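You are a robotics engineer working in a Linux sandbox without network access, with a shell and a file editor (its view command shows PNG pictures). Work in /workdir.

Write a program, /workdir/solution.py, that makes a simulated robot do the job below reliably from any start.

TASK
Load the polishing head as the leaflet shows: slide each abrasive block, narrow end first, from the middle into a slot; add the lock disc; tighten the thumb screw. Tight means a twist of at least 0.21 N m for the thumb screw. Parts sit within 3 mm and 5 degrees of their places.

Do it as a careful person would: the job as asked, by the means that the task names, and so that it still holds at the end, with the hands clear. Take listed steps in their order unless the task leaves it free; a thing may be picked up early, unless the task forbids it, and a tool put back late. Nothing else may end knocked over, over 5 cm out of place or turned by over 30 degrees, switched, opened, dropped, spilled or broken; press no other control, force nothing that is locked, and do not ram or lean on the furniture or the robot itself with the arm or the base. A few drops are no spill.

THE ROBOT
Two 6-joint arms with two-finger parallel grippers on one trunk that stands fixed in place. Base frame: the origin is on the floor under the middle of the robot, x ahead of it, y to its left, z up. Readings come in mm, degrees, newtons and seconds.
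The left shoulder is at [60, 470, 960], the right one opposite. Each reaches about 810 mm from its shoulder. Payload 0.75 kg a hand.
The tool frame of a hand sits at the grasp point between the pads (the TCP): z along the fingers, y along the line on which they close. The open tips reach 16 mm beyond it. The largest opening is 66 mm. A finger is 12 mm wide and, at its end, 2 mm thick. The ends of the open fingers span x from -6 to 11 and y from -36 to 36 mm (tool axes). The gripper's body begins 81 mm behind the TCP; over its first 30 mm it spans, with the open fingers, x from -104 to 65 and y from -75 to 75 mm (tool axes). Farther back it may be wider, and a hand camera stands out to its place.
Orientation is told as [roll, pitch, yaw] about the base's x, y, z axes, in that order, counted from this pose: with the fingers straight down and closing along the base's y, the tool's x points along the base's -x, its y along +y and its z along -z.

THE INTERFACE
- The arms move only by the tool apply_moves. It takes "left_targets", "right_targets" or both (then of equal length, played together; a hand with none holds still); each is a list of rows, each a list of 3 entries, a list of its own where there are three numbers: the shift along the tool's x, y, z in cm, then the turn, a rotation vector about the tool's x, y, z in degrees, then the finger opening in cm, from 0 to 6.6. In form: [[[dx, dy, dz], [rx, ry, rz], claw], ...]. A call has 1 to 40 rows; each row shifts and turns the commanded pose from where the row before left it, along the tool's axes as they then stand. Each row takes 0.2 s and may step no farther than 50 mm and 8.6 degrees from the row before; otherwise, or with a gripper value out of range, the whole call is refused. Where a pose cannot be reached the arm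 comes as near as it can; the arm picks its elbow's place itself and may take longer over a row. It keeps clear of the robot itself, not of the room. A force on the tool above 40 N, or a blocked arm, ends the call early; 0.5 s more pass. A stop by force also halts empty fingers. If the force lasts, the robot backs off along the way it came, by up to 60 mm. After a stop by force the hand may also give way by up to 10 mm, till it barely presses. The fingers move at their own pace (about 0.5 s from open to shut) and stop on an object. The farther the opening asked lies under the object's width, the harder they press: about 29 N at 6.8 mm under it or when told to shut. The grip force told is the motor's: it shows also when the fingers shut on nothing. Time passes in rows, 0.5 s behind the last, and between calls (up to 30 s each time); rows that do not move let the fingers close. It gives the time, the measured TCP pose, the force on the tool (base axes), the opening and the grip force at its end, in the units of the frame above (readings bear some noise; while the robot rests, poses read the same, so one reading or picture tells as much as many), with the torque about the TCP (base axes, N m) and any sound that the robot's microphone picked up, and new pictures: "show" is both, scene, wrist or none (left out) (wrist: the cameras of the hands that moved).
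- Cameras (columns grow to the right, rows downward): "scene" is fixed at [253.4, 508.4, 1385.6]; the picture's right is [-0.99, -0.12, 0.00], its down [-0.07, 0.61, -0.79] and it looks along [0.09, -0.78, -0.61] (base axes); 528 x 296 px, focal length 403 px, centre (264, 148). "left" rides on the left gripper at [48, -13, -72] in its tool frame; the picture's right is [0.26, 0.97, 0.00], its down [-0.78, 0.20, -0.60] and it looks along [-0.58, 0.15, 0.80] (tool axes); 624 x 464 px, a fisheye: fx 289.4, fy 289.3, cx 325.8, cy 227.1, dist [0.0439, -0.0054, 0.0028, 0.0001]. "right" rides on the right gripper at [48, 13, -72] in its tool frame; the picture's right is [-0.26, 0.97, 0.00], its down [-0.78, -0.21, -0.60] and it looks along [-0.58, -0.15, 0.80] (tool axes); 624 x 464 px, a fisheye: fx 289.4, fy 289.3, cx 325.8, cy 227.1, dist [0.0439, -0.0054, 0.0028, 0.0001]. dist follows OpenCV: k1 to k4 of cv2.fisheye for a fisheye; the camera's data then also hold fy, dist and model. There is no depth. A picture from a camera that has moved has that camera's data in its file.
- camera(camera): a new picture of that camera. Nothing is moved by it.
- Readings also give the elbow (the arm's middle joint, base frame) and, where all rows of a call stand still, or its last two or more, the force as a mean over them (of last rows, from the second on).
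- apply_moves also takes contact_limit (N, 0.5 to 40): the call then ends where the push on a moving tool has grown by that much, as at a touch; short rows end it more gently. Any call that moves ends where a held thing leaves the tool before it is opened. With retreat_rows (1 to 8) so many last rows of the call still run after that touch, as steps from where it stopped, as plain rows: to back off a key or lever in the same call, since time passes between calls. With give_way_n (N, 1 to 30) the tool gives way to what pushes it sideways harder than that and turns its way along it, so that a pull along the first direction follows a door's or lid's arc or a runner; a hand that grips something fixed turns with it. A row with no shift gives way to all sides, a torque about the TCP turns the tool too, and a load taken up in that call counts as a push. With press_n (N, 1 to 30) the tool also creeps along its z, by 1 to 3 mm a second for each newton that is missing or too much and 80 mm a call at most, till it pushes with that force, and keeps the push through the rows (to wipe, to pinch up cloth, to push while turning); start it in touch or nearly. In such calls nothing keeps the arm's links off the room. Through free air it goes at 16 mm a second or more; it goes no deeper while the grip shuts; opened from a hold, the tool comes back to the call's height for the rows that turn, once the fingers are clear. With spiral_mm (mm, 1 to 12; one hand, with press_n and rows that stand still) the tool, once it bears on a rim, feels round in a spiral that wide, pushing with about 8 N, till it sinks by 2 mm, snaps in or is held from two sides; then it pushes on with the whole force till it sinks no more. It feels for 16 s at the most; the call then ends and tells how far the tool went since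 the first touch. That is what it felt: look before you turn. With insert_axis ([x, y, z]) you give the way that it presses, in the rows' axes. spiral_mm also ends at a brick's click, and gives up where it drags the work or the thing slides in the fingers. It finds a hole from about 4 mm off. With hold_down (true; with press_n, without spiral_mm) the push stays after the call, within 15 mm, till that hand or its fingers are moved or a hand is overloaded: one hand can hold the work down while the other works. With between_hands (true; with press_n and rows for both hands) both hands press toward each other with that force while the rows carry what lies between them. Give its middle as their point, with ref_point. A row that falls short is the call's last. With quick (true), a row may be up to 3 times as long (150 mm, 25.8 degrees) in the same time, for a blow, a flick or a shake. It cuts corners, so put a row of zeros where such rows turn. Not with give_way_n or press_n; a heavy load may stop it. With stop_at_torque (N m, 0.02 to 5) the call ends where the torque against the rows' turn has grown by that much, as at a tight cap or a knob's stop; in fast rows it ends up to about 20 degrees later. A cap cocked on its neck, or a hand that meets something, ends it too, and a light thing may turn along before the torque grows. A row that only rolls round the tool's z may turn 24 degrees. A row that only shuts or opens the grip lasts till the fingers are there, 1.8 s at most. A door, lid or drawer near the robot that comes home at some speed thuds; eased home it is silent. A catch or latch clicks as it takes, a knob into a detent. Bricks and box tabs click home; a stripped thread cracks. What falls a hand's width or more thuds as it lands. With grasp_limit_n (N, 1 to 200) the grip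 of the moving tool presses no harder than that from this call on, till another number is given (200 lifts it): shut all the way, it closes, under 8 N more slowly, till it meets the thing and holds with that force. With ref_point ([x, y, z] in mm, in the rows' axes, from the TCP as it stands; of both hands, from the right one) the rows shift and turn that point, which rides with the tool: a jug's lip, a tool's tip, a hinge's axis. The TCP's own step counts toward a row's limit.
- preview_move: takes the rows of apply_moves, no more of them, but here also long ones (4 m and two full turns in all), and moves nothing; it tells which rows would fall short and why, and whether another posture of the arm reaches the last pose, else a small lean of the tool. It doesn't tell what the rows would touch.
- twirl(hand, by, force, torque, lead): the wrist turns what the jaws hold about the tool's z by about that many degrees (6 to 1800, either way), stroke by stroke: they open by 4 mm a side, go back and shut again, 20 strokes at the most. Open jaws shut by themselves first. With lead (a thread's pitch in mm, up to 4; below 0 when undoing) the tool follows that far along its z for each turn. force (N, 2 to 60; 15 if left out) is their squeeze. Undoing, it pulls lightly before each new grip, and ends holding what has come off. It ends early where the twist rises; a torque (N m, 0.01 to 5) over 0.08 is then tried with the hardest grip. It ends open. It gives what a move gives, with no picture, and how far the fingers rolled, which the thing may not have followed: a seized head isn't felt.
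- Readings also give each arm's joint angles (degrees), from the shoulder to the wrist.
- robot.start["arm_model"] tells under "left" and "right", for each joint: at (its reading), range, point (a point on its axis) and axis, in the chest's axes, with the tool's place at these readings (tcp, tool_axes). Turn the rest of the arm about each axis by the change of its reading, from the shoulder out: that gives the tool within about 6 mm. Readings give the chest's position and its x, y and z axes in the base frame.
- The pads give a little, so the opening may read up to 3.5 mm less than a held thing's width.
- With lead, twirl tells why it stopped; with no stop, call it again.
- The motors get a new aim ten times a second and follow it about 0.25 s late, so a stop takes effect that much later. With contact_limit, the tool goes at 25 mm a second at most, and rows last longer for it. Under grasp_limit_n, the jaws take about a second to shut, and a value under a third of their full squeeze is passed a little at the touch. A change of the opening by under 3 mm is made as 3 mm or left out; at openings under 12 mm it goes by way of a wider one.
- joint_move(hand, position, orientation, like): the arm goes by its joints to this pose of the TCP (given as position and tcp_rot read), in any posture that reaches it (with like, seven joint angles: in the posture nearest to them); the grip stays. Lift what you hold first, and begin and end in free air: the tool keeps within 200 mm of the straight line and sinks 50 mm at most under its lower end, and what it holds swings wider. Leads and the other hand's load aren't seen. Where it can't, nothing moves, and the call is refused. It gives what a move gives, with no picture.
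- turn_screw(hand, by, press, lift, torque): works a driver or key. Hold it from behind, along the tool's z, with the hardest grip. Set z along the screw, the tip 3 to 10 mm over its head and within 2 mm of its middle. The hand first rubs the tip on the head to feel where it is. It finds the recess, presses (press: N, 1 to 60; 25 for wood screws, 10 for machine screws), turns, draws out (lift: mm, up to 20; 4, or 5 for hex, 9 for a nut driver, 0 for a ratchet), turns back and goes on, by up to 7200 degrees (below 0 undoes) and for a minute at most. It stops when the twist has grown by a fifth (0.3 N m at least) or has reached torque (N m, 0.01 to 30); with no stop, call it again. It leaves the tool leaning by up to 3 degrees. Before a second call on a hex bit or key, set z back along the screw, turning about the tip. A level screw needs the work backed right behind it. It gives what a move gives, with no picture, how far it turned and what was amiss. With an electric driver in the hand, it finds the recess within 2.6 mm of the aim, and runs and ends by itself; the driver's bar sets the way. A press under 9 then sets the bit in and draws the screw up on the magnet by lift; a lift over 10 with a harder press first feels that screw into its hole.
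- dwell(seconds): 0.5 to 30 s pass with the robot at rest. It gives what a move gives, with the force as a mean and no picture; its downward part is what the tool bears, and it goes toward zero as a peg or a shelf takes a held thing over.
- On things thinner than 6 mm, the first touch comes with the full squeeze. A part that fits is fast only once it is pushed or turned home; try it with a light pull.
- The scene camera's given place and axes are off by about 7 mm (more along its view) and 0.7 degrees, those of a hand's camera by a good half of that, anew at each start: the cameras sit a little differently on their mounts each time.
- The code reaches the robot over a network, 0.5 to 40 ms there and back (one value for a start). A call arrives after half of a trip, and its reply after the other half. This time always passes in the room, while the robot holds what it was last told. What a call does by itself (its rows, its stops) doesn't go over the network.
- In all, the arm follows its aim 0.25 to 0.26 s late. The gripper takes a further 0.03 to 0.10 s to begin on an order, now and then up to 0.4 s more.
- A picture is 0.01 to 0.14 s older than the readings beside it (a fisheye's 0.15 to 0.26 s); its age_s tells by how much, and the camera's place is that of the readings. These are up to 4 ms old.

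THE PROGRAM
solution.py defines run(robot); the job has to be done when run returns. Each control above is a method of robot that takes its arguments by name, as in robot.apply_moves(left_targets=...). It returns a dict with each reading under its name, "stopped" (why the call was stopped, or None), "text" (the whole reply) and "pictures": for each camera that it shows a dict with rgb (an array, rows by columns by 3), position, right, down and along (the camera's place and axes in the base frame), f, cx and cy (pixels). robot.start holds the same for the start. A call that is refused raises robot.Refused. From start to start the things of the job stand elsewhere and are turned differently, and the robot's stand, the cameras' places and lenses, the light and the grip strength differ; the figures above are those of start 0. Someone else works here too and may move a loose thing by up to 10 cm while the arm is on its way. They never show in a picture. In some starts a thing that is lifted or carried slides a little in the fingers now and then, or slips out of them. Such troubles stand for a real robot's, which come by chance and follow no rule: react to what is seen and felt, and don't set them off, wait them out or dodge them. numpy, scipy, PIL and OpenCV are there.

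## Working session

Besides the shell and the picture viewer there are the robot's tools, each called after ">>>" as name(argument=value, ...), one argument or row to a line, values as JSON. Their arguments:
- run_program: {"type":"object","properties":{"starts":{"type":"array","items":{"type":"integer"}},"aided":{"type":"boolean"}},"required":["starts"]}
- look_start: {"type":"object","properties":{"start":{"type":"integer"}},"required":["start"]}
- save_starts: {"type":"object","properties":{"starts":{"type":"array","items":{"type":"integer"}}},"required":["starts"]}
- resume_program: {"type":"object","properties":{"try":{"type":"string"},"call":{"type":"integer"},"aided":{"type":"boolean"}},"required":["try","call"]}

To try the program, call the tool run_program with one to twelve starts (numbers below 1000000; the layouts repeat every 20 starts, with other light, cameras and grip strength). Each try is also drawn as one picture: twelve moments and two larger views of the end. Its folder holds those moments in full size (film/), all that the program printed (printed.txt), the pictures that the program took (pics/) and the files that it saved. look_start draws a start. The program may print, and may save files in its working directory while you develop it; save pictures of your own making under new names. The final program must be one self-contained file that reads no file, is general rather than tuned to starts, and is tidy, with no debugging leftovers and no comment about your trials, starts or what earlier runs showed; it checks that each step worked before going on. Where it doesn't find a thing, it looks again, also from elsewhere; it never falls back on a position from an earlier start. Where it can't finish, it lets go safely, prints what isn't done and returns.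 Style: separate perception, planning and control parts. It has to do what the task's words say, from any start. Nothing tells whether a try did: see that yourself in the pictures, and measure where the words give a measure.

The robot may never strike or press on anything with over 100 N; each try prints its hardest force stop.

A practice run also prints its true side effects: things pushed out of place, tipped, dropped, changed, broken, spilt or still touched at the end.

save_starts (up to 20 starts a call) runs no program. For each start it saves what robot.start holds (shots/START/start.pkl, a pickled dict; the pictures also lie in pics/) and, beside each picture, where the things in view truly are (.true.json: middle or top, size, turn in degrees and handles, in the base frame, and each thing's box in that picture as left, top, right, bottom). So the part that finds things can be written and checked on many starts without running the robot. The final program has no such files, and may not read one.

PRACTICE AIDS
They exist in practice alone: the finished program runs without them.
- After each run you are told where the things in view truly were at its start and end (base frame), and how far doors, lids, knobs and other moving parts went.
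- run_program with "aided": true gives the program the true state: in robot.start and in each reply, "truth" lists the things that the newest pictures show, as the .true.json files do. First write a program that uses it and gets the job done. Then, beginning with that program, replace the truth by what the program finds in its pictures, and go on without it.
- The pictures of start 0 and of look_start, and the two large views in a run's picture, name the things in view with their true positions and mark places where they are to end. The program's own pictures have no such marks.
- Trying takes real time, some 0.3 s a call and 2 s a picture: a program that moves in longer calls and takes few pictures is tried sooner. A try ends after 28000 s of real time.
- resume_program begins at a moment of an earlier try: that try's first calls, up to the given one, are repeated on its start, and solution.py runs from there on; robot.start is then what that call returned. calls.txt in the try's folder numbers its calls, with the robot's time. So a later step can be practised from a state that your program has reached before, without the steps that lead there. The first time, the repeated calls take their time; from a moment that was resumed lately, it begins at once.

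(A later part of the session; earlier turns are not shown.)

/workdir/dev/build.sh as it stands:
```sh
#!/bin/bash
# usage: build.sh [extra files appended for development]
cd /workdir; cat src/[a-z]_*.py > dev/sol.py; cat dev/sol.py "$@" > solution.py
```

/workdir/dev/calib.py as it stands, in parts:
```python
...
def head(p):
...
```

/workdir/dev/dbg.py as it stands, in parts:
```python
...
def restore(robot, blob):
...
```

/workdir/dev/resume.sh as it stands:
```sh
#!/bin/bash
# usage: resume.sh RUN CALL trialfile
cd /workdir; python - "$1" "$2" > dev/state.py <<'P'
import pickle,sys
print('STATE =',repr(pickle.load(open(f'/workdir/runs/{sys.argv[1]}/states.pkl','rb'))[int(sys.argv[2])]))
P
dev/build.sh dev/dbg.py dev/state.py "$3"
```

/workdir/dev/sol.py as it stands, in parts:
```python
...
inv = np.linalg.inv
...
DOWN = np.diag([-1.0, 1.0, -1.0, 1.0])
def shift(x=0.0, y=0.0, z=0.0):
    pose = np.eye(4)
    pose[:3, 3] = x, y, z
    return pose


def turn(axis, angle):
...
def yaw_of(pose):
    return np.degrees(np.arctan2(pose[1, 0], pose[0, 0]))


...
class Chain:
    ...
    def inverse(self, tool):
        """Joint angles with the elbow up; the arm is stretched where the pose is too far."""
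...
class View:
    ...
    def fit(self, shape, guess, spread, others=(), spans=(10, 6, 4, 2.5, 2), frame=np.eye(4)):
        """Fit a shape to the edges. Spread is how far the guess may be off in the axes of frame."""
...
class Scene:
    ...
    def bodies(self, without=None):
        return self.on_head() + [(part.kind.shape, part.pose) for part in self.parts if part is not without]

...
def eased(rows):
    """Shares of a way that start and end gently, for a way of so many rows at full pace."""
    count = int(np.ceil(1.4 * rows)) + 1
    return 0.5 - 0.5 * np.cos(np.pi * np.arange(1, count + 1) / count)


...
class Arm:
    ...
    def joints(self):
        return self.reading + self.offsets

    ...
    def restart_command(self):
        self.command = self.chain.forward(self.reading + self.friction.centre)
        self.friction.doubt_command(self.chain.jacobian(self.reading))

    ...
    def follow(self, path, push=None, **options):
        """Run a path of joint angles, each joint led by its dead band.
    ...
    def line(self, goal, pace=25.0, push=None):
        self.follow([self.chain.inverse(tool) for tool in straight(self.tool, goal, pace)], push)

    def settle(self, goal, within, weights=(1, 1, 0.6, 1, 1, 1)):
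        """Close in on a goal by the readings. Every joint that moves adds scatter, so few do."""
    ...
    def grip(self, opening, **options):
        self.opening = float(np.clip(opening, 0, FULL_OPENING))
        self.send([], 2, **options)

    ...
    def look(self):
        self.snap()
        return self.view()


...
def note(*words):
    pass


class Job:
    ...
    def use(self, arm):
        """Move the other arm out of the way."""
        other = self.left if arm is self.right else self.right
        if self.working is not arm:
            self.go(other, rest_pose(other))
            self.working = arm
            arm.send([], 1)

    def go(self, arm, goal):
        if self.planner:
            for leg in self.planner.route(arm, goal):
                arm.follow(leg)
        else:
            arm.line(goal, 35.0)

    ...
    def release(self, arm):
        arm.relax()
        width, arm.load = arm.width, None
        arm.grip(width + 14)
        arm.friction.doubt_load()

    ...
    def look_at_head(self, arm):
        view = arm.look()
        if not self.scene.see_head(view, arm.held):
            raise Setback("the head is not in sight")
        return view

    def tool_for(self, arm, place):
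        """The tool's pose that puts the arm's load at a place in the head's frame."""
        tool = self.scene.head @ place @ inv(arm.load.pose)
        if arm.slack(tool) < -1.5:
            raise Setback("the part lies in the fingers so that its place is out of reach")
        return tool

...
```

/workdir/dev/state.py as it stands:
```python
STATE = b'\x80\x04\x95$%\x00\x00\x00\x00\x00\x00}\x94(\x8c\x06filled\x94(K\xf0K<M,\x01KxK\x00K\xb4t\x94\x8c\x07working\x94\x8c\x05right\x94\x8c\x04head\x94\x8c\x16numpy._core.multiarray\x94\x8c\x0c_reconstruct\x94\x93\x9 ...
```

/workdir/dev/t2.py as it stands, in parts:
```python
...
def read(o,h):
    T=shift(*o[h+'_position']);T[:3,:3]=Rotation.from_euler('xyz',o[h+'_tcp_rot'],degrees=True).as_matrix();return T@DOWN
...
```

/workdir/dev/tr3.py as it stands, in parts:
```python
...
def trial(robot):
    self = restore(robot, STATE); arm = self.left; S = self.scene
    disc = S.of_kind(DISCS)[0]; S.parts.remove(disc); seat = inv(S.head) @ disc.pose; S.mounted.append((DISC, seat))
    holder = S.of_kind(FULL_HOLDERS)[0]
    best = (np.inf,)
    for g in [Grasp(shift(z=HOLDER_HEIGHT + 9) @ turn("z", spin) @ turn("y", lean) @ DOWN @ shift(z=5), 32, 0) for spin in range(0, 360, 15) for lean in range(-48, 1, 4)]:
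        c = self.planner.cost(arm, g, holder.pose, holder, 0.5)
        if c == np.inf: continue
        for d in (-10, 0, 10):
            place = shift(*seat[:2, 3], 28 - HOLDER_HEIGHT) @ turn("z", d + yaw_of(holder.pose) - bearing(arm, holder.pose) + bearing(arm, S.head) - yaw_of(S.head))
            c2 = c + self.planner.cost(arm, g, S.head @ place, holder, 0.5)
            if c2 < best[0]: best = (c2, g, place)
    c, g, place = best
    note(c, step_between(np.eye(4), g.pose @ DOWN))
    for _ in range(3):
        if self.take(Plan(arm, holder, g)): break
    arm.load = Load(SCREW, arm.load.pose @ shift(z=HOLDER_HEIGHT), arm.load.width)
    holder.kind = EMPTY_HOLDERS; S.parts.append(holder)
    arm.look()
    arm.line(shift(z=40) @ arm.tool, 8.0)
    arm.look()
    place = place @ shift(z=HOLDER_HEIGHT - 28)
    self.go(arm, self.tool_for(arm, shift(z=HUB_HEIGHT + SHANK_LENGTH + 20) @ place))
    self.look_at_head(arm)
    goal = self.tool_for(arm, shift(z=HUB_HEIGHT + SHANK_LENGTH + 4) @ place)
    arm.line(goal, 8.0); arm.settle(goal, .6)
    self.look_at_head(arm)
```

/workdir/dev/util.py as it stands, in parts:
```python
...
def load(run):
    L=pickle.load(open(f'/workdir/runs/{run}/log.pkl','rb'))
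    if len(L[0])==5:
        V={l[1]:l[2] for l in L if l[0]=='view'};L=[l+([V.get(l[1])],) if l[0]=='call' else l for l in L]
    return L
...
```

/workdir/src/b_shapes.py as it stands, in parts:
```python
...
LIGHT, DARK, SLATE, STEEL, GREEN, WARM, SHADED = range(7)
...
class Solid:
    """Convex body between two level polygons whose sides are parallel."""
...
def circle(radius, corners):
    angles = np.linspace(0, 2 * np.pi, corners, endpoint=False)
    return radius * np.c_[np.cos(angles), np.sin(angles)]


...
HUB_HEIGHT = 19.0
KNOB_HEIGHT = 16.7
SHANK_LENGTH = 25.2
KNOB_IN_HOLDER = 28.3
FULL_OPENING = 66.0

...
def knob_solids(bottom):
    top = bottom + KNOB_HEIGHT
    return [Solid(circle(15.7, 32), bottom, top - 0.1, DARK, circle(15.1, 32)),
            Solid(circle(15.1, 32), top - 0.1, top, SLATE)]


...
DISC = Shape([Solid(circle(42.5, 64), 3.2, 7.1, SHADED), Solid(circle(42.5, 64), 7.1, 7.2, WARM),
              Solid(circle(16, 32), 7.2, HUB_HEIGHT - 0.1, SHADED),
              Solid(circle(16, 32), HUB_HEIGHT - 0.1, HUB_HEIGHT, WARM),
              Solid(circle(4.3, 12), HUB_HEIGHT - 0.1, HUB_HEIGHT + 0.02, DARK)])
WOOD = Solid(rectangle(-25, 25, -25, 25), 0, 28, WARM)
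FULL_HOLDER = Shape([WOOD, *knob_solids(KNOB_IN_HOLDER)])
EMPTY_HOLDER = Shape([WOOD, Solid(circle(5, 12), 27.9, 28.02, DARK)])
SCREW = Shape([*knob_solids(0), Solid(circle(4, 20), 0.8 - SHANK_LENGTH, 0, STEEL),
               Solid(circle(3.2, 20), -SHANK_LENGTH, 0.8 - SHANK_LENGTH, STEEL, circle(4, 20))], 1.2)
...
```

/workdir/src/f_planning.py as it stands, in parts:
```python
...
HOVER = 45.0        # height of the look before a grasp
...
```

View /workdir/pics/m.png

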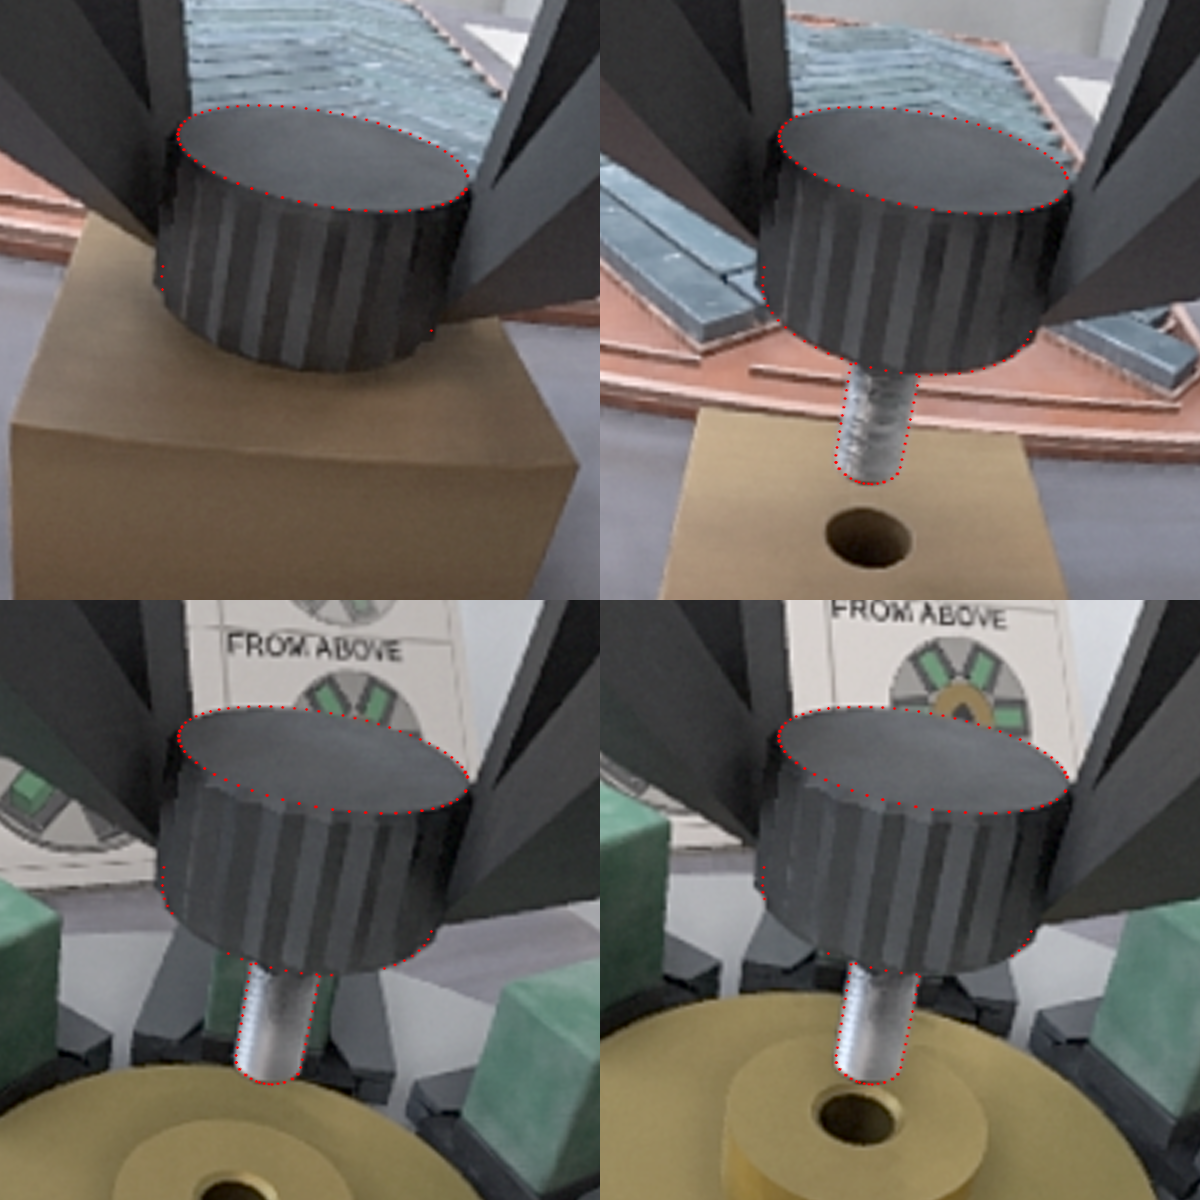

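```bash
cd /workdir && python - <<'E'
p='src/b_shapes.py';s=open(p).read()
s=s.replace('''KNOB_HEIGHT = 16.7
SHANK_LENGTH = 25.2
KNOB_IN_HOLDER = 28.3
''','''HOLDER_HEIGHT = 28.0
KNOB_HEIGHT = 17.0
SHANK_LENGTH = 24.8
''')
s=s.replace('''    return [Solid(circle(15.7, 32), bottom, top - 0.1, DARK, circle(15.1, 32)),
            Solid(circle(15.1, 32), top - 0.1, top, SLATE)]''','''    return [Solid(circle(15.7, 32), bottom + 1.5, top - 1.5, DARK), Solid(circle(15, 32), bottom, top - 0.1, DARK),
            Solid(circle(15, 32), top - 0.1, top, SLATE)]''')
s=s.replace("KNOB_IN_HOLDER","HOLDER_HEIGHT").replace("25), 0, 28, WARM","25), 0, HOLDER_HEIGHT, WARM").replace("27.9, 28.02","0, HOLDER_HEIGHT + 0.02")
open(p,'w').write(s)
E
sed -i 's/KNOB_IN_HOLDER/HOLDER_HEIGHT/' src/f_planning.py
cat > dev/tr4.py <<'E'
def sight(self, arm):
    S = self.scene
    view = self.look_at_head(arm)
    f = view.fit(DISC, S.head @ S.mounted[0][1], (2, 2, 1, .3, .3, .01), S.bodies()[:1] + arm.held)
    S.mounted[0] = (DISC, inv(S.head) @ f.pose)
    g = view.fit(SCREW, view.tool @ arm.load.pose, (2, .7, 2, .7, 2, .7), S.bodies(), (6, 4, 2.5, 2), frame=view.tool)
    arm.load.pose = inv(view.tool) @ g.pose
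    tip = g.pose @ shift(z=-SHANK_LENGTH)
    note('disc', (f.pose - S.head)[:3, 3], round(f.score, 2), 'tip-disc', (tip - f.pose)[:3, 3], 'axis', g.pose[:2, 2] * 57, round(g.score, 2), 'F', arm.reply[arm.hand + '_force'])
def trial(robot):
    self = restore(robot, STATE); arm = self.left; S = self.scene
    arm.load.pose = arm.load.pose @ shift(z=1)
    sight(self, arm)
    yaw = yaw_of(inv(S.head) @ arm.tool @ arm.load.pose)
    def place(z): return shift(*S.mounted[0][1][:2, 3], z + SHANK_LENGTH) @ turn("z", yaw)
    goal = self.tool_for(arm, place(HUB_HEIGHT + 2.5)); arm.line(goal, 8.0); arm.settle(goal, .7)
    sight(self, arm)
    for z in (14, 6, -2, -7):
        arm.line(self.tool_for(arm, place(z)), 4.0, push=(0, 0, 0))
        sight(self, arm)
    self.release(arm)
    arm.look()
    arm.line(shift(z=HOVER) @ arm.tool, 15.0)
    arm.look()
E
dev/resume.sh 019_start8 25 dev/tr4.py
```

```text
(no output)
```

>>> resume_program(
  try="019_start8",
  call=301,
  aided=true,
)

```text
start 8: the program ran to its end; ended at 653 s after 16 calls; force stops 0; side effects: none; picture: runs/020_start8/film.png
truly, at the start (base frame, mm): abrasive block middle [317.0, 148.0, 740.0], turned -74.0 degrees; abrasive block middle [288.0, 64.0, 740.0], turned 50.0 degrees; abrasive block middle [299.0, -23.0, 740.0], turned 96.0 degrees; abrasive block middle [296.0, -140.0, 740.0], turned 14.0 degrees; abrasive block middle [317.0, -274.0, 740.0], turned -173.0 degrees; abrasive block middle [389.0, -294.0, 740.0], turned 36.0 degrees; lock disc middle [404.0, 53.0, 729.0], turned -91.0 degrees; thumb screw middle [449.0, 155.0, 744.0], turned -92.0 degrees; screw holder middle [449.0, 155.0, 734.0], turned -89.0 degrees; polishing head middle [475.0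, -110.0, 746.0], turned -90.0 degrees; laid stone strip middle [553.0, 102.0, 728.0], turned 44.0 degrees; laid stone strip middle [566.0, 154.0, 728.0], turned -46.0 degrees; laid stone strip middle [577.0, 101.0, 728.0], turned 44.0 degrees; laid stone strip middle [555.0, 207.0, 728.0], turned 44.0 degrees; laid stone strip middle [590.0, 153.0, 728.0], turned -46.0 degrees; laid stone strip middle [601.0, 101.0, 728.0], turned 44.0 degrees
truly, at the end (base frame, mm): abrasive block middle [418.0, -144.0, 784.0], turned -150.0 degrees; abrasive block middle [532.0, -76.0, 784.0], turned 30.0 degrees; abrasive block middle [533.0, -143.0, 784.0], turned -30.0 degrees; abrasive block middle [476.0, -44.0, 784.0], turned 90.0 degrees; abrasive block middle [418.0, -76.0, 784.0], turned 150.0 degrees; abrasive block middle [476.0, -176.0, 784.0], turned -90.0 degrees; lock disc middle [475.0, -110.0, 773.0], turned -107.0 degrees; thumb screw middle [475.0, -110.0, 784.0], turned -116.0 degrees; polishing head middle [475.0, -110.0, 746.0], turned -90.0 degrees; laid stone strip middle [553.0, 102.0, 728.0], turned 44.0 degrees; laid stone strip middle [577.0, 101.0, 728.0], turned 44.0 degrees; laid stone strip middle [601.0, 101.0, 728.0], turned 44.0 degrees; laid stone strip middle [624.0, 100.0, 728.0], turned 44.0 degrees; screw holder middle [449.0, 155.0, 734.0], turned -89.0 degrees; leaflet middle [759.0, -145.0, 853.0], turned -90.0 degrees; laid stone strip middle [648.0, 100.0, 728.0], turned 44.0 degrees
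1 disc [ 0.77  1.95 -0.17] 0.77 tip-disc [ 1.61 -0.46 24.17] axis [-0.41  0.69] 0.32 F [-2.7, 5.0, 1.3]
3 disc [ 0.84  1.91 -0.14] 0.74 tip-disc [ 2.11 -0.49 19.63] axis [-0.56  0.19] 0.6 F [-11.3, 18.3, 1.7]
5 disc [ 0.79  1.93 -0.15] 0.77 tip-disc [-0.57 -0.22 15.8 ] axis [ 1.02 -0.49] 0.68 F [-2.4, 3.3, 2.5]
7 disc [ 0.75  1.72 -0.22] 0.75 tip-disc [ 0.21 -0.69 11.7 ] axis [ 0.52 -0.02] 0.67 F [5.1, -8.0, 0.3]
9 disc [ 0.59  1.53 -0.13] 0.62 tip-disc [-0.01 -0.06  0.27] axis [0.35 0.3 ] 0.7 F [0.8, -4.2, 2.0]
11 disc [-1.67  0.51  0.12] 0.62 tip-disc [-0.42  0.01 -0.59] axis [0.36 0.05] 0.68 F [-13.2, 23.0, 9.3]
calls 16 robot time 653.1 cpu 2
```

```bash
cd /workdir && cat > dev/tr5.py <<'E'
def trial(robot):
    self = restore(robot, STATE); arm = self.right; S = self.scene
    S.mounted[0] = (DISC, np.eye(4))
    self.use(arm)
    bearing = np.degrees(np.arctan2(*(S.head[:3, 3] - arm.chain.shoulder)[1::-1]))
    def tool_at(z): return shift(*S.head[:3, 3]) @ shift(z=z) @ turn("z", bearing) @ DOWN
    self.go(arm, tool_at(60)); arm.grip(46)
    def sight(z):
        view = self.look_at_head(arm)
        f = view.fit(SCREW, S.head @ shift(z=z), (1, 1, 4, .3, .3, .01), S.bodies())
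        note('screw', (inv(S.head) @ f.pose)[:3, 3], f.score, f.count, 'tool', (inv(S.head) @ arm.tool)[:3, 3], arm.reading)
        return (inv(S.head) @ f.pose)[2, 3]
    z = sight(24)
    arm.line(tool_at(z + 3), 8.0); z = sight(z)
    arm.settle(tool_at(z + 3), .7)
    for by in (360, 720):
        arm.reply = r = robot.twirl(hand="right", by=by, force=15, torque=0.3, lead=1.25)
        print(r['text']); arm.restart_command(); arm.opening = arm.width
        z = sight(z - by / 360 * 1.25)
E
dev/resume.sh 020_start8 16 dev/tr5.py
```

```text
(no output)
```

>>> resume_program(
  try="020_start8",
  call=317,
  aided=true,
)

```text
start 8: the program ran to its end; ended at 763 s after 13 calls; force stops 0; side effects: none; picture: runs/021_start8/film.png
truly, at the start (base frame, mm): abrasive block middle [317.0, 148.0, 740.0], turned -74.0 degrees; abrasive block middle [288.0, 64.0, 740.0], turned 50.0 degrees; abrasive block middle [299.0, -23.0, 740.0], turned 96.0 degrees; abrasive block middle [296.0, -140.0, 740.0], turned 14.0 degrees; abrasive block middle [317.0, -274.0, 740.0], turned -173.0 degrees; abrasive block middle [389.0, -294.0, 740.0], turned 36.0 degrees; lock disc middle [404.0, 53.0, 729.0], turned -91.0 degrees; thumb screw middle [449.0, 155.0, 744.0], turned -92.0 degrees; screw holder middle [449.0, 155.0, 734.0], turned -89.0 degrees; polishing head middle [475.0, -110.0, 746.0], turned -90.0 degrees; laid stone strip middle [553.0, 102.0, 728.0], turned 44.0 degrees; laid stone strip middle [566.0, 154.0, 728.0], turned -46.0 degrees; laid stone strip middle [577.0, 101.0, 728.0], turned 44.0 degrees; laid stone strip middle [555.0, 207.0, 728.0], turned 44.0 degrees; laid stone strip middle [590.0, 153.0, 728.0], turned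 -46.0 degrees; laid stone strip middle [601.0, 101.0, 728.0], turned 44.0 degrees
truly, at the end (base frame, mm): abrasive block middle [418.0, -144.0, 784.0], turned -150.0 degrees; abrasive block middle [532.0, -76.0, 784.0], turned 30.0 degrees; abrasive block middle [532.0, -144.0, 784.0], turned -30.0 degrees; abrasive block middle [476.0, -44.0, 784.0], turned 90.0 degrees; abrasive block middle [418.0, -77.0, 784.0], turned 150.0 degrees; abrasive block middle [476.0, -176.0, 784.0], turned -90.0 degrees; lock disc middle [475.0, -110.0, 773.0], turned -107.0 degrees; thumb screw middle [475.0, -110.0, 784.0], turned 93.0 degrees; polishing head middle [475.0, -110.0, 746.0], turned -90.0 degrees; laid stone strip middle [553.0, 102.0, 728.0], turned 44.0 degrees; laid stone strip middle [577.0, 101.0, 728.0], turned 44.0 degrees; laid stone strip middle [601.0, 101.0, 728.0], turned 44.0 degrees; laid stone strip middle [624.0, 100.0, 728.0], turned 44.0 degrees; screw holder middle [449.0, 155.0, 734.0], turned -89.0 degrees; leaflet middle [759.0, -145.0, 853.0], turned -90.0 degrees; laid stone strip middle [648.0, 100.0, 728.0], turned 44.0 degrees
6 screw [-1.31 -0.32 25.57] 0.8353095222150563 166 tool [ 0.95 -0.13 58.38] [39.54 49.05 54.91  3.   77.39  0.48]
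8 screw [-1.28  0.02 25.18] 0.6930813538673332 195 tool [-0.01  0.01 27.14] [39.55 50.92 57.47  2.96 72.96  0.58]
  #10 STOP the force on the tool changed by as much as was asked; the commanded pose is now the measured one
time_s: 713.8
left_position: [274.6, 398.9, 1005.3]
left_tcp_rot: [-2.1, 0.7, 2.3]
left_force: [1.8, -0.8, 0.4]
left_wrist_torque: [0.01, -0.04, 0.03]
left_gripper_width: 43.7
left_gripper_force: 0.1
left_joint angles: [16.3, -24.4, 0.0, 124.5, 2.3, 79.9, 18.2]
left_elbow: [-7.0, 490.1, 1258.0]
right_position: [477.2, -111.2, 800.0]
right_tcp_rot: [-3.6, -0.2, -137.2]
right_force: [4.7, 3.7, -2.7]
right_wrist_torque: [0.16, -0.07, -0.07]
right_gripper_width: 65.5
right_gripper_force: 0.1
right_joint angles: [39.4, 50.7, 0.0, 59.7, 3.8, 70.0, 175.3]
right_elbow: [269.0, -299.0, 1104.1]
chest position: [0.0, -0.2, 959.9]
chest axes: [[1.0, 0.0, 0.0], [0.0, 1.0, 0.0], [0.0, 0.0, 1.0]]
stopped: the force on the tool changed by as much as was asked; the commanded pose is now the measured one
fingers rolled: 151.0
strokes: 3
11 screw [ 0.81  0.28 24.96] 0.4280482456310488 204 tool [ 5.69  3.5  18.73] [ 39.4   50.69  59.65   3.81  70.12 175.29]
  #12 STOP the force on the tool changed by as much as was asked; the commanded pose is now the measured one
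time_s: 762.4
left_position: [274.5, 399.1, 1005.5]
left_tcp_rot: [-2.2, 0.7, 2.3]
left_force: [0.2, 0.3, 0.3]
left_wrist_torque: [0.01, 0.03, 0.04]
left_gripper_width: 43.7
left_gripper_force: 0.2
left_joint angles: [16.3, -24.4, 0.0, 124.5, 2.3, 79.9, 18.2]
left_elbow: [-7.0, 490.1, 1258.0]
right_position: [478.0, -111.2, 802.6]
right_tcp_rot: [-4.2, 0.6, -137.5]
right_force: [3.8, 4.4, -2.3]
right_wrist_torque: [0.13, -0.08, -0.01]
right_gripper_width: 65.8
right_gripper_force: 0.1
right_joint angles: [39.1, 50.1, 0.0, 60.5, 4.5, 69.1, 174.9]
right_elbow: [267.8, -301.1, 1107.1]
chest position: [0.0, -0.2, 959.9]
chest axes: [[1.0, 0.0, 0.0], [0.0, 1.0, 0.0], [0.0, 0.0, 1.0]]
stopped: the force on the tool changed by as much as was asked; the commanded pose is now the measured one
fingers rolled: 2.0
strokes: 2
13 screw [ 0.65  0.13 24.92] 0.48876768081642225 194 tool [ 6.66  3.08 21.46] [ 39.1   50.    60.49   4.52  69.22 174.99]
calls 13 robot time 763.1 cpu 2
```

```bash
cd /workdir && cat > dev/tr5.py <<'E'
def trial(robot):
    self = restore(robot, STATE); arm = self.right; S = self.scene
    S.mounted[0] = (DISC, np.eye(4))
    self.use(arm)
    bearing = np.degrees(np.arctan2(*(S.head[:3, 3] - arm.chain.shoulder)[1::-1]))
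    def tool_at(z, spin): return shift(*S.head[:3, 3]) @ shift(z=z) @ turn("z", bearing - spin) @ DOWN @ shift(x=3.4)
    self.go(arm, tool_at(60, -150)); arm.grip(44)
    def sight(z):
        view = self.look_at_head(arm)
        f = view.fit(SCREW, S.head @ shift(z=z), (1, 1, 4, .3, .3, .01), S.bodies())
        note('screw', (inv(S.head) @ f.pose)[:3, 3], round(f.score, 2), f.count, 'tcp', (arm.tool @ shift(x=-3.4) - S.head)[:3, 3], arm.reading)
        return (inv(S.head) @ f.pose)[2, 3]
    def roll(to, pace=8, **kw):
        j = arm.joints; d = to - j[5]
        arm.follow([j + [0, 0, 0, 0, 0, d * s] for s in eased(abs(d) / pace)], **kw)
        note('  roll', arm.joints[5].round(1), 'trail', (arm.chain.inverse(arm.command) - arm.reading), arm.reply['right_wrist_torque'], arm.reply['right_force'], arm.width)
    z = sight(24)
    arm.line(tool_at(z + 4, -150), 8.0)
    for k in range(4):
        z = sight(z)
        arm.settle(tool_at(z + 4, -150), .8)
        arm.grip(0, grasp_limit_n=15)
        for to in (-50, 50, 150): roll(to, push=np.zeros(3))
        arm.grip(44)
        z = sight(z - 1)
        roll(-150)
E
dev/resume.sh 020_start8 16 dev/tr5.py
```

```text
(no output)
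```

>>> resume_program(
  try="020_start8",
  call=317,
  aided=true,
)

```text
start 8: the program ran to its end; ended at 836 s after 66 calls; force stops 0; side effects: none; picture: runs/022_start8/film.png
truly, at the start (base frame, mm): abrasive block middle [317.0, 148.0, 740.0], turned -74.0 degrees; abrasive block middle [288.0, 64.0, 740.0], turned 50.0 degrees; abrasive block middle [299.0, -23.0, 740.0], turned 96.0 degrees; abrasive block middle [296.0, -140.0, 740.0], turned 14.0 degrees; abrasive block middle [317.0, -274.0, 740.0], turned -173.0 degrees; abrasive block middle [389.0, -294.0, 740.0], turned 36.0 degrees; lock disc middle [404.0, 53.0, 729.0], turned -91.0 degrees; thumb screw middle [449.0, 155.0, 744.0], turned -92.0 degrees; screw holder middle [449.0, 155.0, 734.0], turned -89.0 degrees; polishing head middle [475.0, -110.0, 746.0], turned -90.0 degrees; laid stone strip middle [553.0, 102.0, 728.0], turned 44.0 degrees; laid stone strip middle [566.0, 154.0, 728.0], turned -46.0 degrees; laid stone strip middle [577.0, 101.0, 728.0], turned 44.0 degrees; laid stone strip middle [555.0, 207.0, 728.0], turned 44.0 degrees; laid stone strip middle [590.0, 153.0, 728.0], turned -46.0 degrees; laid stone strip middle [601.0, 101.0, 728.0], turned 44.0 degrees
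truly, at the end (base frame, mm): abrasive block middle [418.0, -144.0, 784.0], turned -150.0 degrees; abrasive block middle [532.0, -76.0, 784.0], turned 30.0 degrees; abrasive block middle [533.0, -143.0, 784.0], turned -30.0 degrees; abrasive block middle [476.0, -44.0, 784.0], turned 90.0 degrees; abrasive block middle [418.0, -76.0, 784.0], turned 150.0 degrees; abrasive block middle [476.0, -176.0, 784.0], turned -90.0 degrees; lock disc middle [475.0, -110.0, 773.0], turned -107.0 degrees; thumb screw middle [475.0, -110.0, 780.0], turned 126.0 degrees; polishing head middle [475.0, -110.0, 746.0], turned -90.0 degrees; laid stone strip middle [553.0, 102.0, 728.0], turned 44.0 degrees; laid stone strip middle [577.0, 101.0, 728.0], turned 44.0 degrees; laid stone strip middle [601.0, 101.0, 728.0], turned 44.0 degrees; laid stone strip middle [624.0, 100.0, 728.0], turned 44.0 degrees; screw holder middle [449.0, 155.0, 734.0], turned -89.0 degrees; leaflet middle [759.0, -145.0, 853.0], turned -90.0 degrees; laid stone strip middle [648.0, 100.0, 728.0], turned 44.0 degrees
[ 0.51 -0.01 27.52] [  39.47   50.09   59.1     3.03   72.13 -149.65]
19   roll -50.4 trail [ 0.06 -1.   -1.19 -0.2   0.    0.86] [-0.19, 0.15, 0.14] [7.1, 5.7, 0.6] 30.7
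20   roll 49.8 trail [-0.02 -0.97 -1.25 -0.44  0.27  0.63] [0.09, 0.19, 0.13] [3.6, 3.3, 0.1] 30.7
21   roll 149.7 trail [ 0.06 -1.08 -1.02 -0.21  0.45  0.68] [0.1, -0.02, 0.14] [3.0, 1.6, 0.2] 30.7
23 screw [ 0.32  0.47 24.67] 0.5 190 tcp [-0.93  0.2  29.72] [ 39.52  49.89  59.09   3.18  72.59 150.52]
25   roll -150.0 trail [ 0.05 -0.99 -1.09 -0.26  0.25 -0.  ] [-0.07, -0.09, -0.08] [-0.2, 0.5, -1.4] 43.7
26 screw [ 0.7  -1.07 25.08] 0.46 191 tcp [-0.59  0.52 30.12] [  39.51   49.88   59.03    3.23   72.52 -149.55]
32   roll -50.4 trail [ 0.07 -0.88 -1.14 -0.11 -0.33  0.84] [-0.05, -0.24, 0.14] [-3.4, -2.3, 1.5] 30.7
33   roll 49.8 trail [-0.16 -0.95 -0.98 -0.34  0.13  0.64] [0.07, -0.07, 0.12] [-2.7, -1.4, -1.9] 30.7
34   roll 149.9 trail [ 0.06 -0.97 -0.96 -0.16  0.74  0.5 ] [0.07, -0.22, 0.12] [-1.3, -1.3, -4.3] 30.7
36 screw [ 0.38  0.44 23.72] 0.43 187 tcp [-1.48  0.38 28.16] [ 39.65  49.94  59.34   2.86  72.22 150.64]
38   roll -150.0 trail [ 0.05 -0.87 -1.   -0.21  0.47 -0.03] [-0.11, 0.04, -0.03] [7.4, 6.7, -0.8] 43.7
39 screw [ 0.75 -1.12 23.78] 0.47 187 tcp [-0.09  0.77 28.26] [  39.65   49.8    59.52    2.88   71.73 -149.54]
49   roll -50.3 trail [-0.02 -0.89 -0.88 -0.2   0.76  0.72] [-0.09, 0.11, 0.16] [9.9, 8.3, 0.2] 30.7
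50   roll 49.9 trail [ 0.24 -0.78 -1.11 -0.06  0.37  0.5 ] [-0.14, 0.22, 0.13] [7.3, 4.5, -0.6] 30.7
51   roll 149.9 trail [-0.02 -0.73 -1.21 -0.23 -0.31  0.53] [-0.27, -0.07, 0.12] [-0.6, -0.8, 2.2] 30.7
53 screw [ 0.59  0.5  22.74] 0.51 189 tcp [ 0.69 -0.9  25.62] [ 39.58  49.98  59.73   2.46  71.46 150.57]
55   roll -149.7 trail [ 0.03 -0.81 -1.02 -0.19  0.18 -0.26] [0.08, -0.05, -0.15] [1.7, 1.5, -0.3] 43.7
56 screw [ 0.98 -1.12 22.97] 0.48 184 tcp [ 0.6  -1.45 25.29] [  39.59   50.     59.73    2.38   71.48 -149.27]
60   roll -50.4 trail [ 0.06 -0.77 -1.14 -0.11 -0.27  0.73] [-0.27, 0.21, 0.2] [5.3, 2.9, 3.1] 30.7
61   roll 49.7 trail [-0.15 -0.82 -1.03 -0.44  0.02  0.56] [0.03, -0.09, 0.17] [-5.3, -3.7, 0.2] 30.7
62   roll 149.8 trail [ 0.08 -0.87 -1.01 -0.15  0.79  0.52] [-0.02, 0.02, 0.14] [6.0, 4.7, 0.7] 30.7
64 screw [ 0.65  0.62 21.75] 0.49 192 tcp [-0.67  0.94 28.2 ] [ 39.62  50.2   58.87   2.95  72.49 150.49]
66   roll -150.0 trail [ 0.06 -0.72 -1.05 -0.36  0.03 -0.12] [0.03, -0.16, -0.1] [-6.5, -5.0, -1.0] 43.7
calls 66 robot time 835.8 cpu 3
```

```bash
cd /workdir && cat > dev/tr6.py <<'E'
def trial(robot):
    self = restore(robot, STATE); arm = self.right; S = self.scene
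    def roll(to, pace=8, **kw):
        j = arm.joints; d = to - j[5]
        arm.follow([j + [0, 0, 0, 0, 0, d * s] for s in eased(abs(d) / pace)], **kw)
        note('  roll', arm.joints[5].round(1), 'trail', (arm.chain.inverse(arm.command) - arm.reading), arm.reply['right_wrist_torque'], arm.reply['right_force'], arm.width, arm.reply['right_gripper_force'])
    arm.grip(0, grasp_limit_n=15)
    for to in range(-140, 160, 10): roll(to, push=np.zeros(3))
    arm.grip(44); self.look_at_head(arm); roll(-150)
    arm.grip(0, grasp_limit_n=200)
    for to in range(-145, -50, 5): roll(to, push=np.zeros(3))
    arm.grip(44); self.look_at_head(arm)
E
dev/resume.sh 022_start8 66 dev/tr6.py
```

```text
(no output)
```

>>> resume_program(
  try="022_start8",
  call=383,
  aided=true,
)

```text
start 8: the program ran to its end; ended at 930 s after 57 calls; force stops 0; side effects: none; picture: runs/023_start8/film.png
truly, at the start (base frame, mm): abrasive block middle [317.0, 148.0, 740.0], turned -74.0 degrees; abrasive block middle [288.0, 64.0, 740.0], turned 50.0 degrees; abrasive block middle [299.0, -23.0, 740.0], turned 96.0 degrees; abrasive block middle [296.0, -140.0, 740.0], turned 14.0 degrees; abrasive block middle [317.0, -274.0, 740.0], turned -173.0 degrees; abrasive block middle [389.0, -294.0, 740.0], turned 36.0 degrees; lock disc middle [404.0, 53.0, 729.0], turned -91.0 degrees; thumb screw middle [449.0, 155.0, 744.0], turned -92.0 degrees; screw holder middle [449.0, 155.0, 734.0], turned -89.0 degrees; polishing head middle [475.0, -110.0, 746.0], turned -90.0 degrees; laid stone strip middle [553.0, 102.0, 728.0], turned 44.0 degrees; laid stone strip middle [566.0, 154.0, 728.0], turned -46.0 degrees; laid stone strip middle [577.0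, 101.0, 728.0], turned 44.0 degrees; laid stone strip middle [555.0, 207.0, 728.0], turned 44.0 degrees; laid stone strip middle [590.0, 153.0, 728.0], turned -46.0 degrees; laid stone strip middle [601.0, 101.0, 728.0], turned 44.0 degrees
truly, at the end (base frame, mm): abrasive block middle [418.0, -144.0, 784.0], turned -150.0 degrees; abrasive block middle [532.0, -76.0, 784.0], turned 30.0 degrees; abrasive block middle [533.0, -143.0, 784.0], turned -31.0 degrees; abrasive block middle [476.0, -44.0, 784.0], turned 90.0 degrees; abrasive block middle [418.0, -76.0, 784.0], turned 150.0 degrees; abrasive block middle [475.0, -176.0, 784.0], turned -90.0 degrees; lock disc middle [475.0, -110.0, 773.0], turned -107.0 degrees; thumb screw middle [475.0, -110.0, 779.0], turned 166.0 degrees; polishing head middle [475.0, -110.0, 746.0], turned -90.0 degrees; laid stone strip middle [553.0, 102.0, 728.0], turned 44.0 degrees; laid stone strip middle [577.0, 101.0, 728.0], turned 44.0 degrees; laid stone strip middle [601.0, 101.0, 728.0], turned 44.0 degrees; laid stone strip middle [624.0, 100.0, 728.0], turned 44.0 degrees; screw holder middle [449.0, 155.0, 734.0], turned -89.0 degrees; laid stone strip middle [648.0, 100.0, 728.0], turned 44.0 degrees; laid stone strip middle [566.0, 154.0, 728.0], turned -46.0 degrees
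rail [ 0.06 -0.77 -1.09 -0.47  0.05  0.67] [0.05, 0.04, 0.14] [-1.1, -2.0, -0.4] 30.9 13.2
30   roll 139.9 trail [ 0.04 -0.81 -1.03 -0.42 -0.02  0.45] [0.03, 0.08, 0.19] [-0.5, -0.7, 0.2] 30.9 13.4
31   roll 149.6 trail [ 0.01 -0.78 -1.08 -0.33  0.04  0.67] [0.11, 0.05, 0.18] [-0.2, -0.5, 0.0] 30.9 13.4
35   roll -149.6 trail [ 0.08 -0.8  -0.99 -0.27  0.12 -0.5 ] [0.14, -0.08, -0.14] [-1.5, -1.7, -0.7] 43.9 0.0
37   roll -145.5 trail [ 0.06 -0.79 -1.06 -0.24  0.04  0.51] [0.32, -0.03, 0.23] [-3.6, -3.6, 0.6] 30.4 29.1
38   roll -140.8 trail [ 0.04 -0.83 -0.98 -0.19 -0.05  0.8 ] [0.21, 0.14, 0.36] [-1.5, -1.0, 1.3] 30.4 29.0
39   roll -136.3 trail [ 0.05 -0.71 -1.2  -0.21  0.17  1.32] [0.23, 0.02, 0.45] [-2.4, -2.7, 0.0] 30.4 29.2
40   roll -131.3 trail [ 0.03 -0.79 -1.06 -0.16  0.03  1.39] [0.2, -0.06, 0.52] [-3.7, -4.5, -1.3] 30.7 28.8
41   roll -125.9 trail [ 0.03 -0.79 -1.06 -0.2   0.04  0.98] [0.23, 0.04, 0.5] [-0.9, -1.0, 0.5] 30.4 28.8
42   roll -121.1 trail [ 0.03 -0.79 -1.06 -0.21 -0.    1.17] [0.06, 0.06, 0.41] [-1.0, -1.9, -0.3] 30.2 27.8
43   roll -116.2 trail [ 0.04 -0.83 -0.99 -0.24 -0.05  1.28] [0.13, 0.03, 0.45] [-0.7, -1.7, 0.0] 29.9 27.2
44   roll -111.2 trail [-0.06 -0.77 -1.11 -0.08  0.09  1.25] [0.2, 0.01, 0.66] [-2.7, -3.0, -0.3] 29.9 27.3
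45   roll -106.7 trail [-0.03 -0.82 -1.   -0.08 -0.03  1.73] [0.1, 0.07, 0.74] [0.1, -1.4, 1.0] 30.2 28.3
46   roll -101.4 trail [-0.03 -0.83 -1.01 -0.15  0.09  1.44] [0.23, -0.06, 0.65] [-2.0, -1.7, -0.1] 30.4 28.6
47   roll -96.1 trail [-0.13 -0.74 -1.09 -0.05 -0.04  1.12] [0.18, -0.06, 0.55] [-9.7, -9.0, 0.1] 30.7 29.4
48   roll -91.2 trail [-0.08 -0.75 -1.16 -0.28  0.18  1.21] [-0.04, 0.16, 0.49] [-0.8, -1.6, 0.1] 30.4 28.6
49   roll -85.9 trail [-0.08 -0.83 -0.97 -0.19  0.08  0.98] [0.08, 0.07, 0.39] [-1.9, -2.3, -0.3] 30.2 27.7
50   roll -81.0 trail [-0.09 -0.83 -1.03 -0.17  0.21  1.03] [0.05, 0.15, 0.53] [-3.8, -3.7, -0.1] 29.9 26.8
51   roll -76.4 trail [-0.11 -0.77 -1.07 -0.02  0.22  1.4 ] [-0.04, 0.28, 0.68] [-1.1, -2.9, 0.4] 29.9 27.1
52   roll -71.5 trail [-0.09 -0.72 -1.24 -0.08  0.44  1.53] [0.02, 0.27, 0.62] [-1.3, -2.7, 0.5] 30.2 28.0
53   roll -66.3 trail [-0.11 -0.82 -1.03 -0.05  0.31  1.32] [-0.05, 0.36, 0.57] [-1.9, -2.5, -0.6] 30.4 27.8
54   roll -60.6 trail [-0.09 -0.81 -1.02 -0.1   0.53  0.66] [-0.03, 0.37, 0.43] [0.4, -1.5, 0.1] 29.6 26.4
55   roll -55.9 trail [-0.03 -0.72 -1.18 -0.08  0.47  0.94] [-0.01, 0.38, 0.46] [-5.0, -4.6, 0.8] 29.4 25.4
calls 57 robot time 930.4 cpu 1
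```

```bash
cd /workdir && head -36 runs/023_start8/printed.txt | cut -c1-150; python - <<'E'
import sys;sys.path.insert(0,'dev')
from util import *
for l in load('023_start8'):
    if l[0]=='call' and l[1]>=37: print(l[1],[x for x in l[4]['text'].splitlines() if not x.startswith(('left','right','chest','time'))], [k for k in l[4] if not k.startswith(('left','right','chest','time'))] if l[1]==37 else '')
E
```

```text
2   roll -140.6 trail [ 0.03 -0.76 -1.11 -0.41  0.08  0.87] [0.17, 0.0, 0.14] [-7.1, -6.6, 0.2] 30.9 12.5
3   roll -130.2 trail [ 0.02 -0.79 -1.05 -0.37  0.04  0.55] [0.08, 0.05, 0.17] [-0.2, 0.5, 1.0] 30.9 13.1
4   roll -120.2 trail [ 0.02 -0.83 -0.99 -0.37 -0.01  0.53] [0.08, -0.02, 0.13] [-7.5, -6.6, -0.1] 30.9 12.6
5   roll -110.1 trail [ 0.05 -0.73 -1.19 -0.42  0.18  0.45] [0.09, 0.01, 0.08] [-5.3, -3.6, 0.4] 30.9 12.4
6   roll -100.1 trail [ 0.04 -0.78 -1.07 -0.38  0.09  0.44] [-0.02, 0.07, 0.1] [-1.3, -0.8, 0.8] 30.9 13.3
7   roll -90.3 trail [ 0.05 -0.85 -0.93 -0.46 -0.04  0.56] [-0.14, 0.25, 0.18] [1.3, 1.5, -0.7] 30.9 12.9
8   roll -80.1 trail [ 0.02 -0.79 -1.08 -0.34  0.11  0.42] [0.04, 0.02, 0.15] [-5.0, -3.7, -0.3] 30.9 12.7
9   roll -70.0 trail [ 0.04 -0.75 -1.13 -0.39  0.15  0.3 ] [0.03, 0.12, 0.14] [-3.6, -3.0, -0.9] 30.9 12.8
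10   roll -60.5 trail [ 0.06 -0.8  -1.04 -0.44  0.04  0.82] [0.06, 0.07, 0.12] [-4.2, -3.7, -0.3] 30.9 12.7
11   roll -50.4 trail [ 0.05 -0.81 -1.04 -0.4   0.06  0.71] [-0.01, 0.16, 0.18] [-0.8, -0.7, 0.2] 30.9 13.6
12   roll -40.4 trail [ 0.06 -0.75 -1.13 -0.4   0.12  0.71] [0.04, 0.17, 0.17] [-0.2, -0.5, 0.1] 30.9 12.9
13   roll -30.3 trail [ 0.05 -0.75 -1.13 -0.39  0.13  0.59] [0.05, 0.08, 0.13] [-0.5, 0.1, 0.0] 30.9 12.9
14   roll -20.3 trail [ 0.05 -0.75 -1.14 -0.37  0.14  0.57] [0.03, 0.15, 0.15] [-0.7, 0.0, 0.1] 30.9 13.0
15   roll -10.4 trail [ 0.07 -0.79 -1.06 -0.44  0.04  0.69] [0.07, 0.2, 0.14] [-0.2, -0.9, 0.1] 30.9 13.4
16   roll -0.3 trail [ 0.07 -0.73 -1.17 -0.43  0.18  0.62] [0.05, 0.22, 0.17] [0.9, -0.9, 0.1] 30.9 13.1
17   roll 9.7 trail [ 0.05 -0.84 -0.97 -0.41 -0.06  0.6 ] [0.19, -0.05, 0.12] [-7.2, -7.3, 0.2] 30.9 12.5
18   roll 19.7 trail [ 0.06 -0.83 -0.98 -0.39 -0.03  0.6 ] [0.22, -0.09, 0.18] [-7.4, -5.7, 0.0] 30.9 12.7
19   roll 29.6 trail [ 0.07 -0.74 -1.15 -0.44  0.1   0.74] [0.18, -0.11, 0.12] [-7.7, -5.4, -0.3] 30.9 13.4
20   roll 39.8 trail [ 0.05 -0.77 -1.09 -0.38  0.07  0.55] [0.27, -0.13, 0.11] [-4.1, -4.3, -0.3] 30.9 13.2
21   roll 49.5 trail [ 0.05 -0.88 -0.9  -0.39 -0.15  0.85] [0.23, -0.17, 0.13] [-8.0, -6.9, -0.3] 30.9 12.6
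22   roll 59.7 trail [ 0.03 -0.78 -1.08 -0.36  0.02  0.63] [0.26, -0.17, 0.14] [-10.3, -7.6, -0.3] 30.9 12.7
23   roll 69.6 trail [ 0.04 -0.79 -1.06 -0.36 -0.03  0.72] [-0.04, 0.03, 0.19] [1.4, 1.1, -0.2] 30.9 12.8
24   roll 79.5 trail [ 0.04 -0.76 -1.14 -0.39  0.09  0.82] [-0.05, 0.02, 0.17] [0.8, 0.2, 0.4] 30.9 12.9
25   roll 89.7 trail [ 0.03 -0.79 -1.05 -0.38  0.    0.6 ] [0.0, -0.03, 0.15] [-6.5, -5.6, -0.4] 30.9 13.4
26   roll 99.4 trail [ 0.03 -0.77 -1.1  -0.35  0.04  0.86] [-0.04, 0.0, 0.16] [-6.4, -5.7, 0.0] 30.9 12.9
27   roll 109.6 trail [ 0.06 -0.78 -1.08 -0.46 -0.01  0.69] [0.07, -0.05, 0.14] [-9.0, -7.9, -0.5] 30.9 13.1
28   roll 119.5 trail [ 0.02 -0.85 -0.99 -0.42 -0.04  0.85] [0.06, -0.11, 0.17] [-9.7, -7.9, -0.2] 30.9 13.1
29   roll 129.6 trail [ 0.06 -0.77 -1.09 -0.47  0.05  0.67] [0.05, 0.04, 0.14] [-1.1, -2.0, -0.4] 30.9 13.2
30   roll 139.9 trail [ 0.04 -0.81 -1.03 -0.42 -0.02  0.45] [0.03, 0.08, 0.19] [-0.5, -0.7, 0.2] 30.9 13.4
31   roll 149.6 trail [ 0.01 -0.78 -1.08 -0.33  0.04  0.67] [0.11, 0.05, 0.18] [-0.2, -0.5, 0.0] 30.9 13.4
35   roll -149.6 trail [ 0.08 -0.8  -0.99 -0.27  0.12 -0.5 ] [0.14, -0.08, -0.14] [-1.5, -1.7, -0.7] 43.9 0.0
37   roll -145.5 trail [ 0.06 -0.79 -1.06 -0.24  0.04  0.51] [0.32, -0.03, 0.23] [-3.6, -3.6, 0.6] 30.4 29.1
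38   roll -140.8 trail [ 0.04 -0.83 -0.98 -0.19 -0.05  0.8 ] [0.21, 0.14, 0.36] [-1.5, -1.0, 1.3] 30.4 29.0
39   roll -136.3 trail [ 0.05 -0.71 -1.2  -0.21  0.17  1.32] [0.23, 0.02, 0.45] [-2.4, -2.7, 0.0] 30.4 29.2
40   roll -131.3 trail [ 0.03 -0.79 -1.06 -0.16  0.03  1.39] [0.2, -0.06, 0.52] [-3.7, -4.5, -1.3] 30.7 28.8
41   roll -125.9 trail [ 0.03 -0.79 -1.06 -0.2   0.04  0.98] [0.23, 0.04, 0.5] [-0.9, -1.0, 0.5] 30.4 28.8
37 [] ['stopped', 'text']
38 [] 
39 [] 
40 [] 
41 [] 
42 [] 
43 [] 
44 [] 
45 [] 
46 [] 
47 [] 
48 [] 
49 [] 
50 [] 
51 [] 
52 [] 
53 [] 
54 [] 
55 [] 
56 [] 
57 [] 
```

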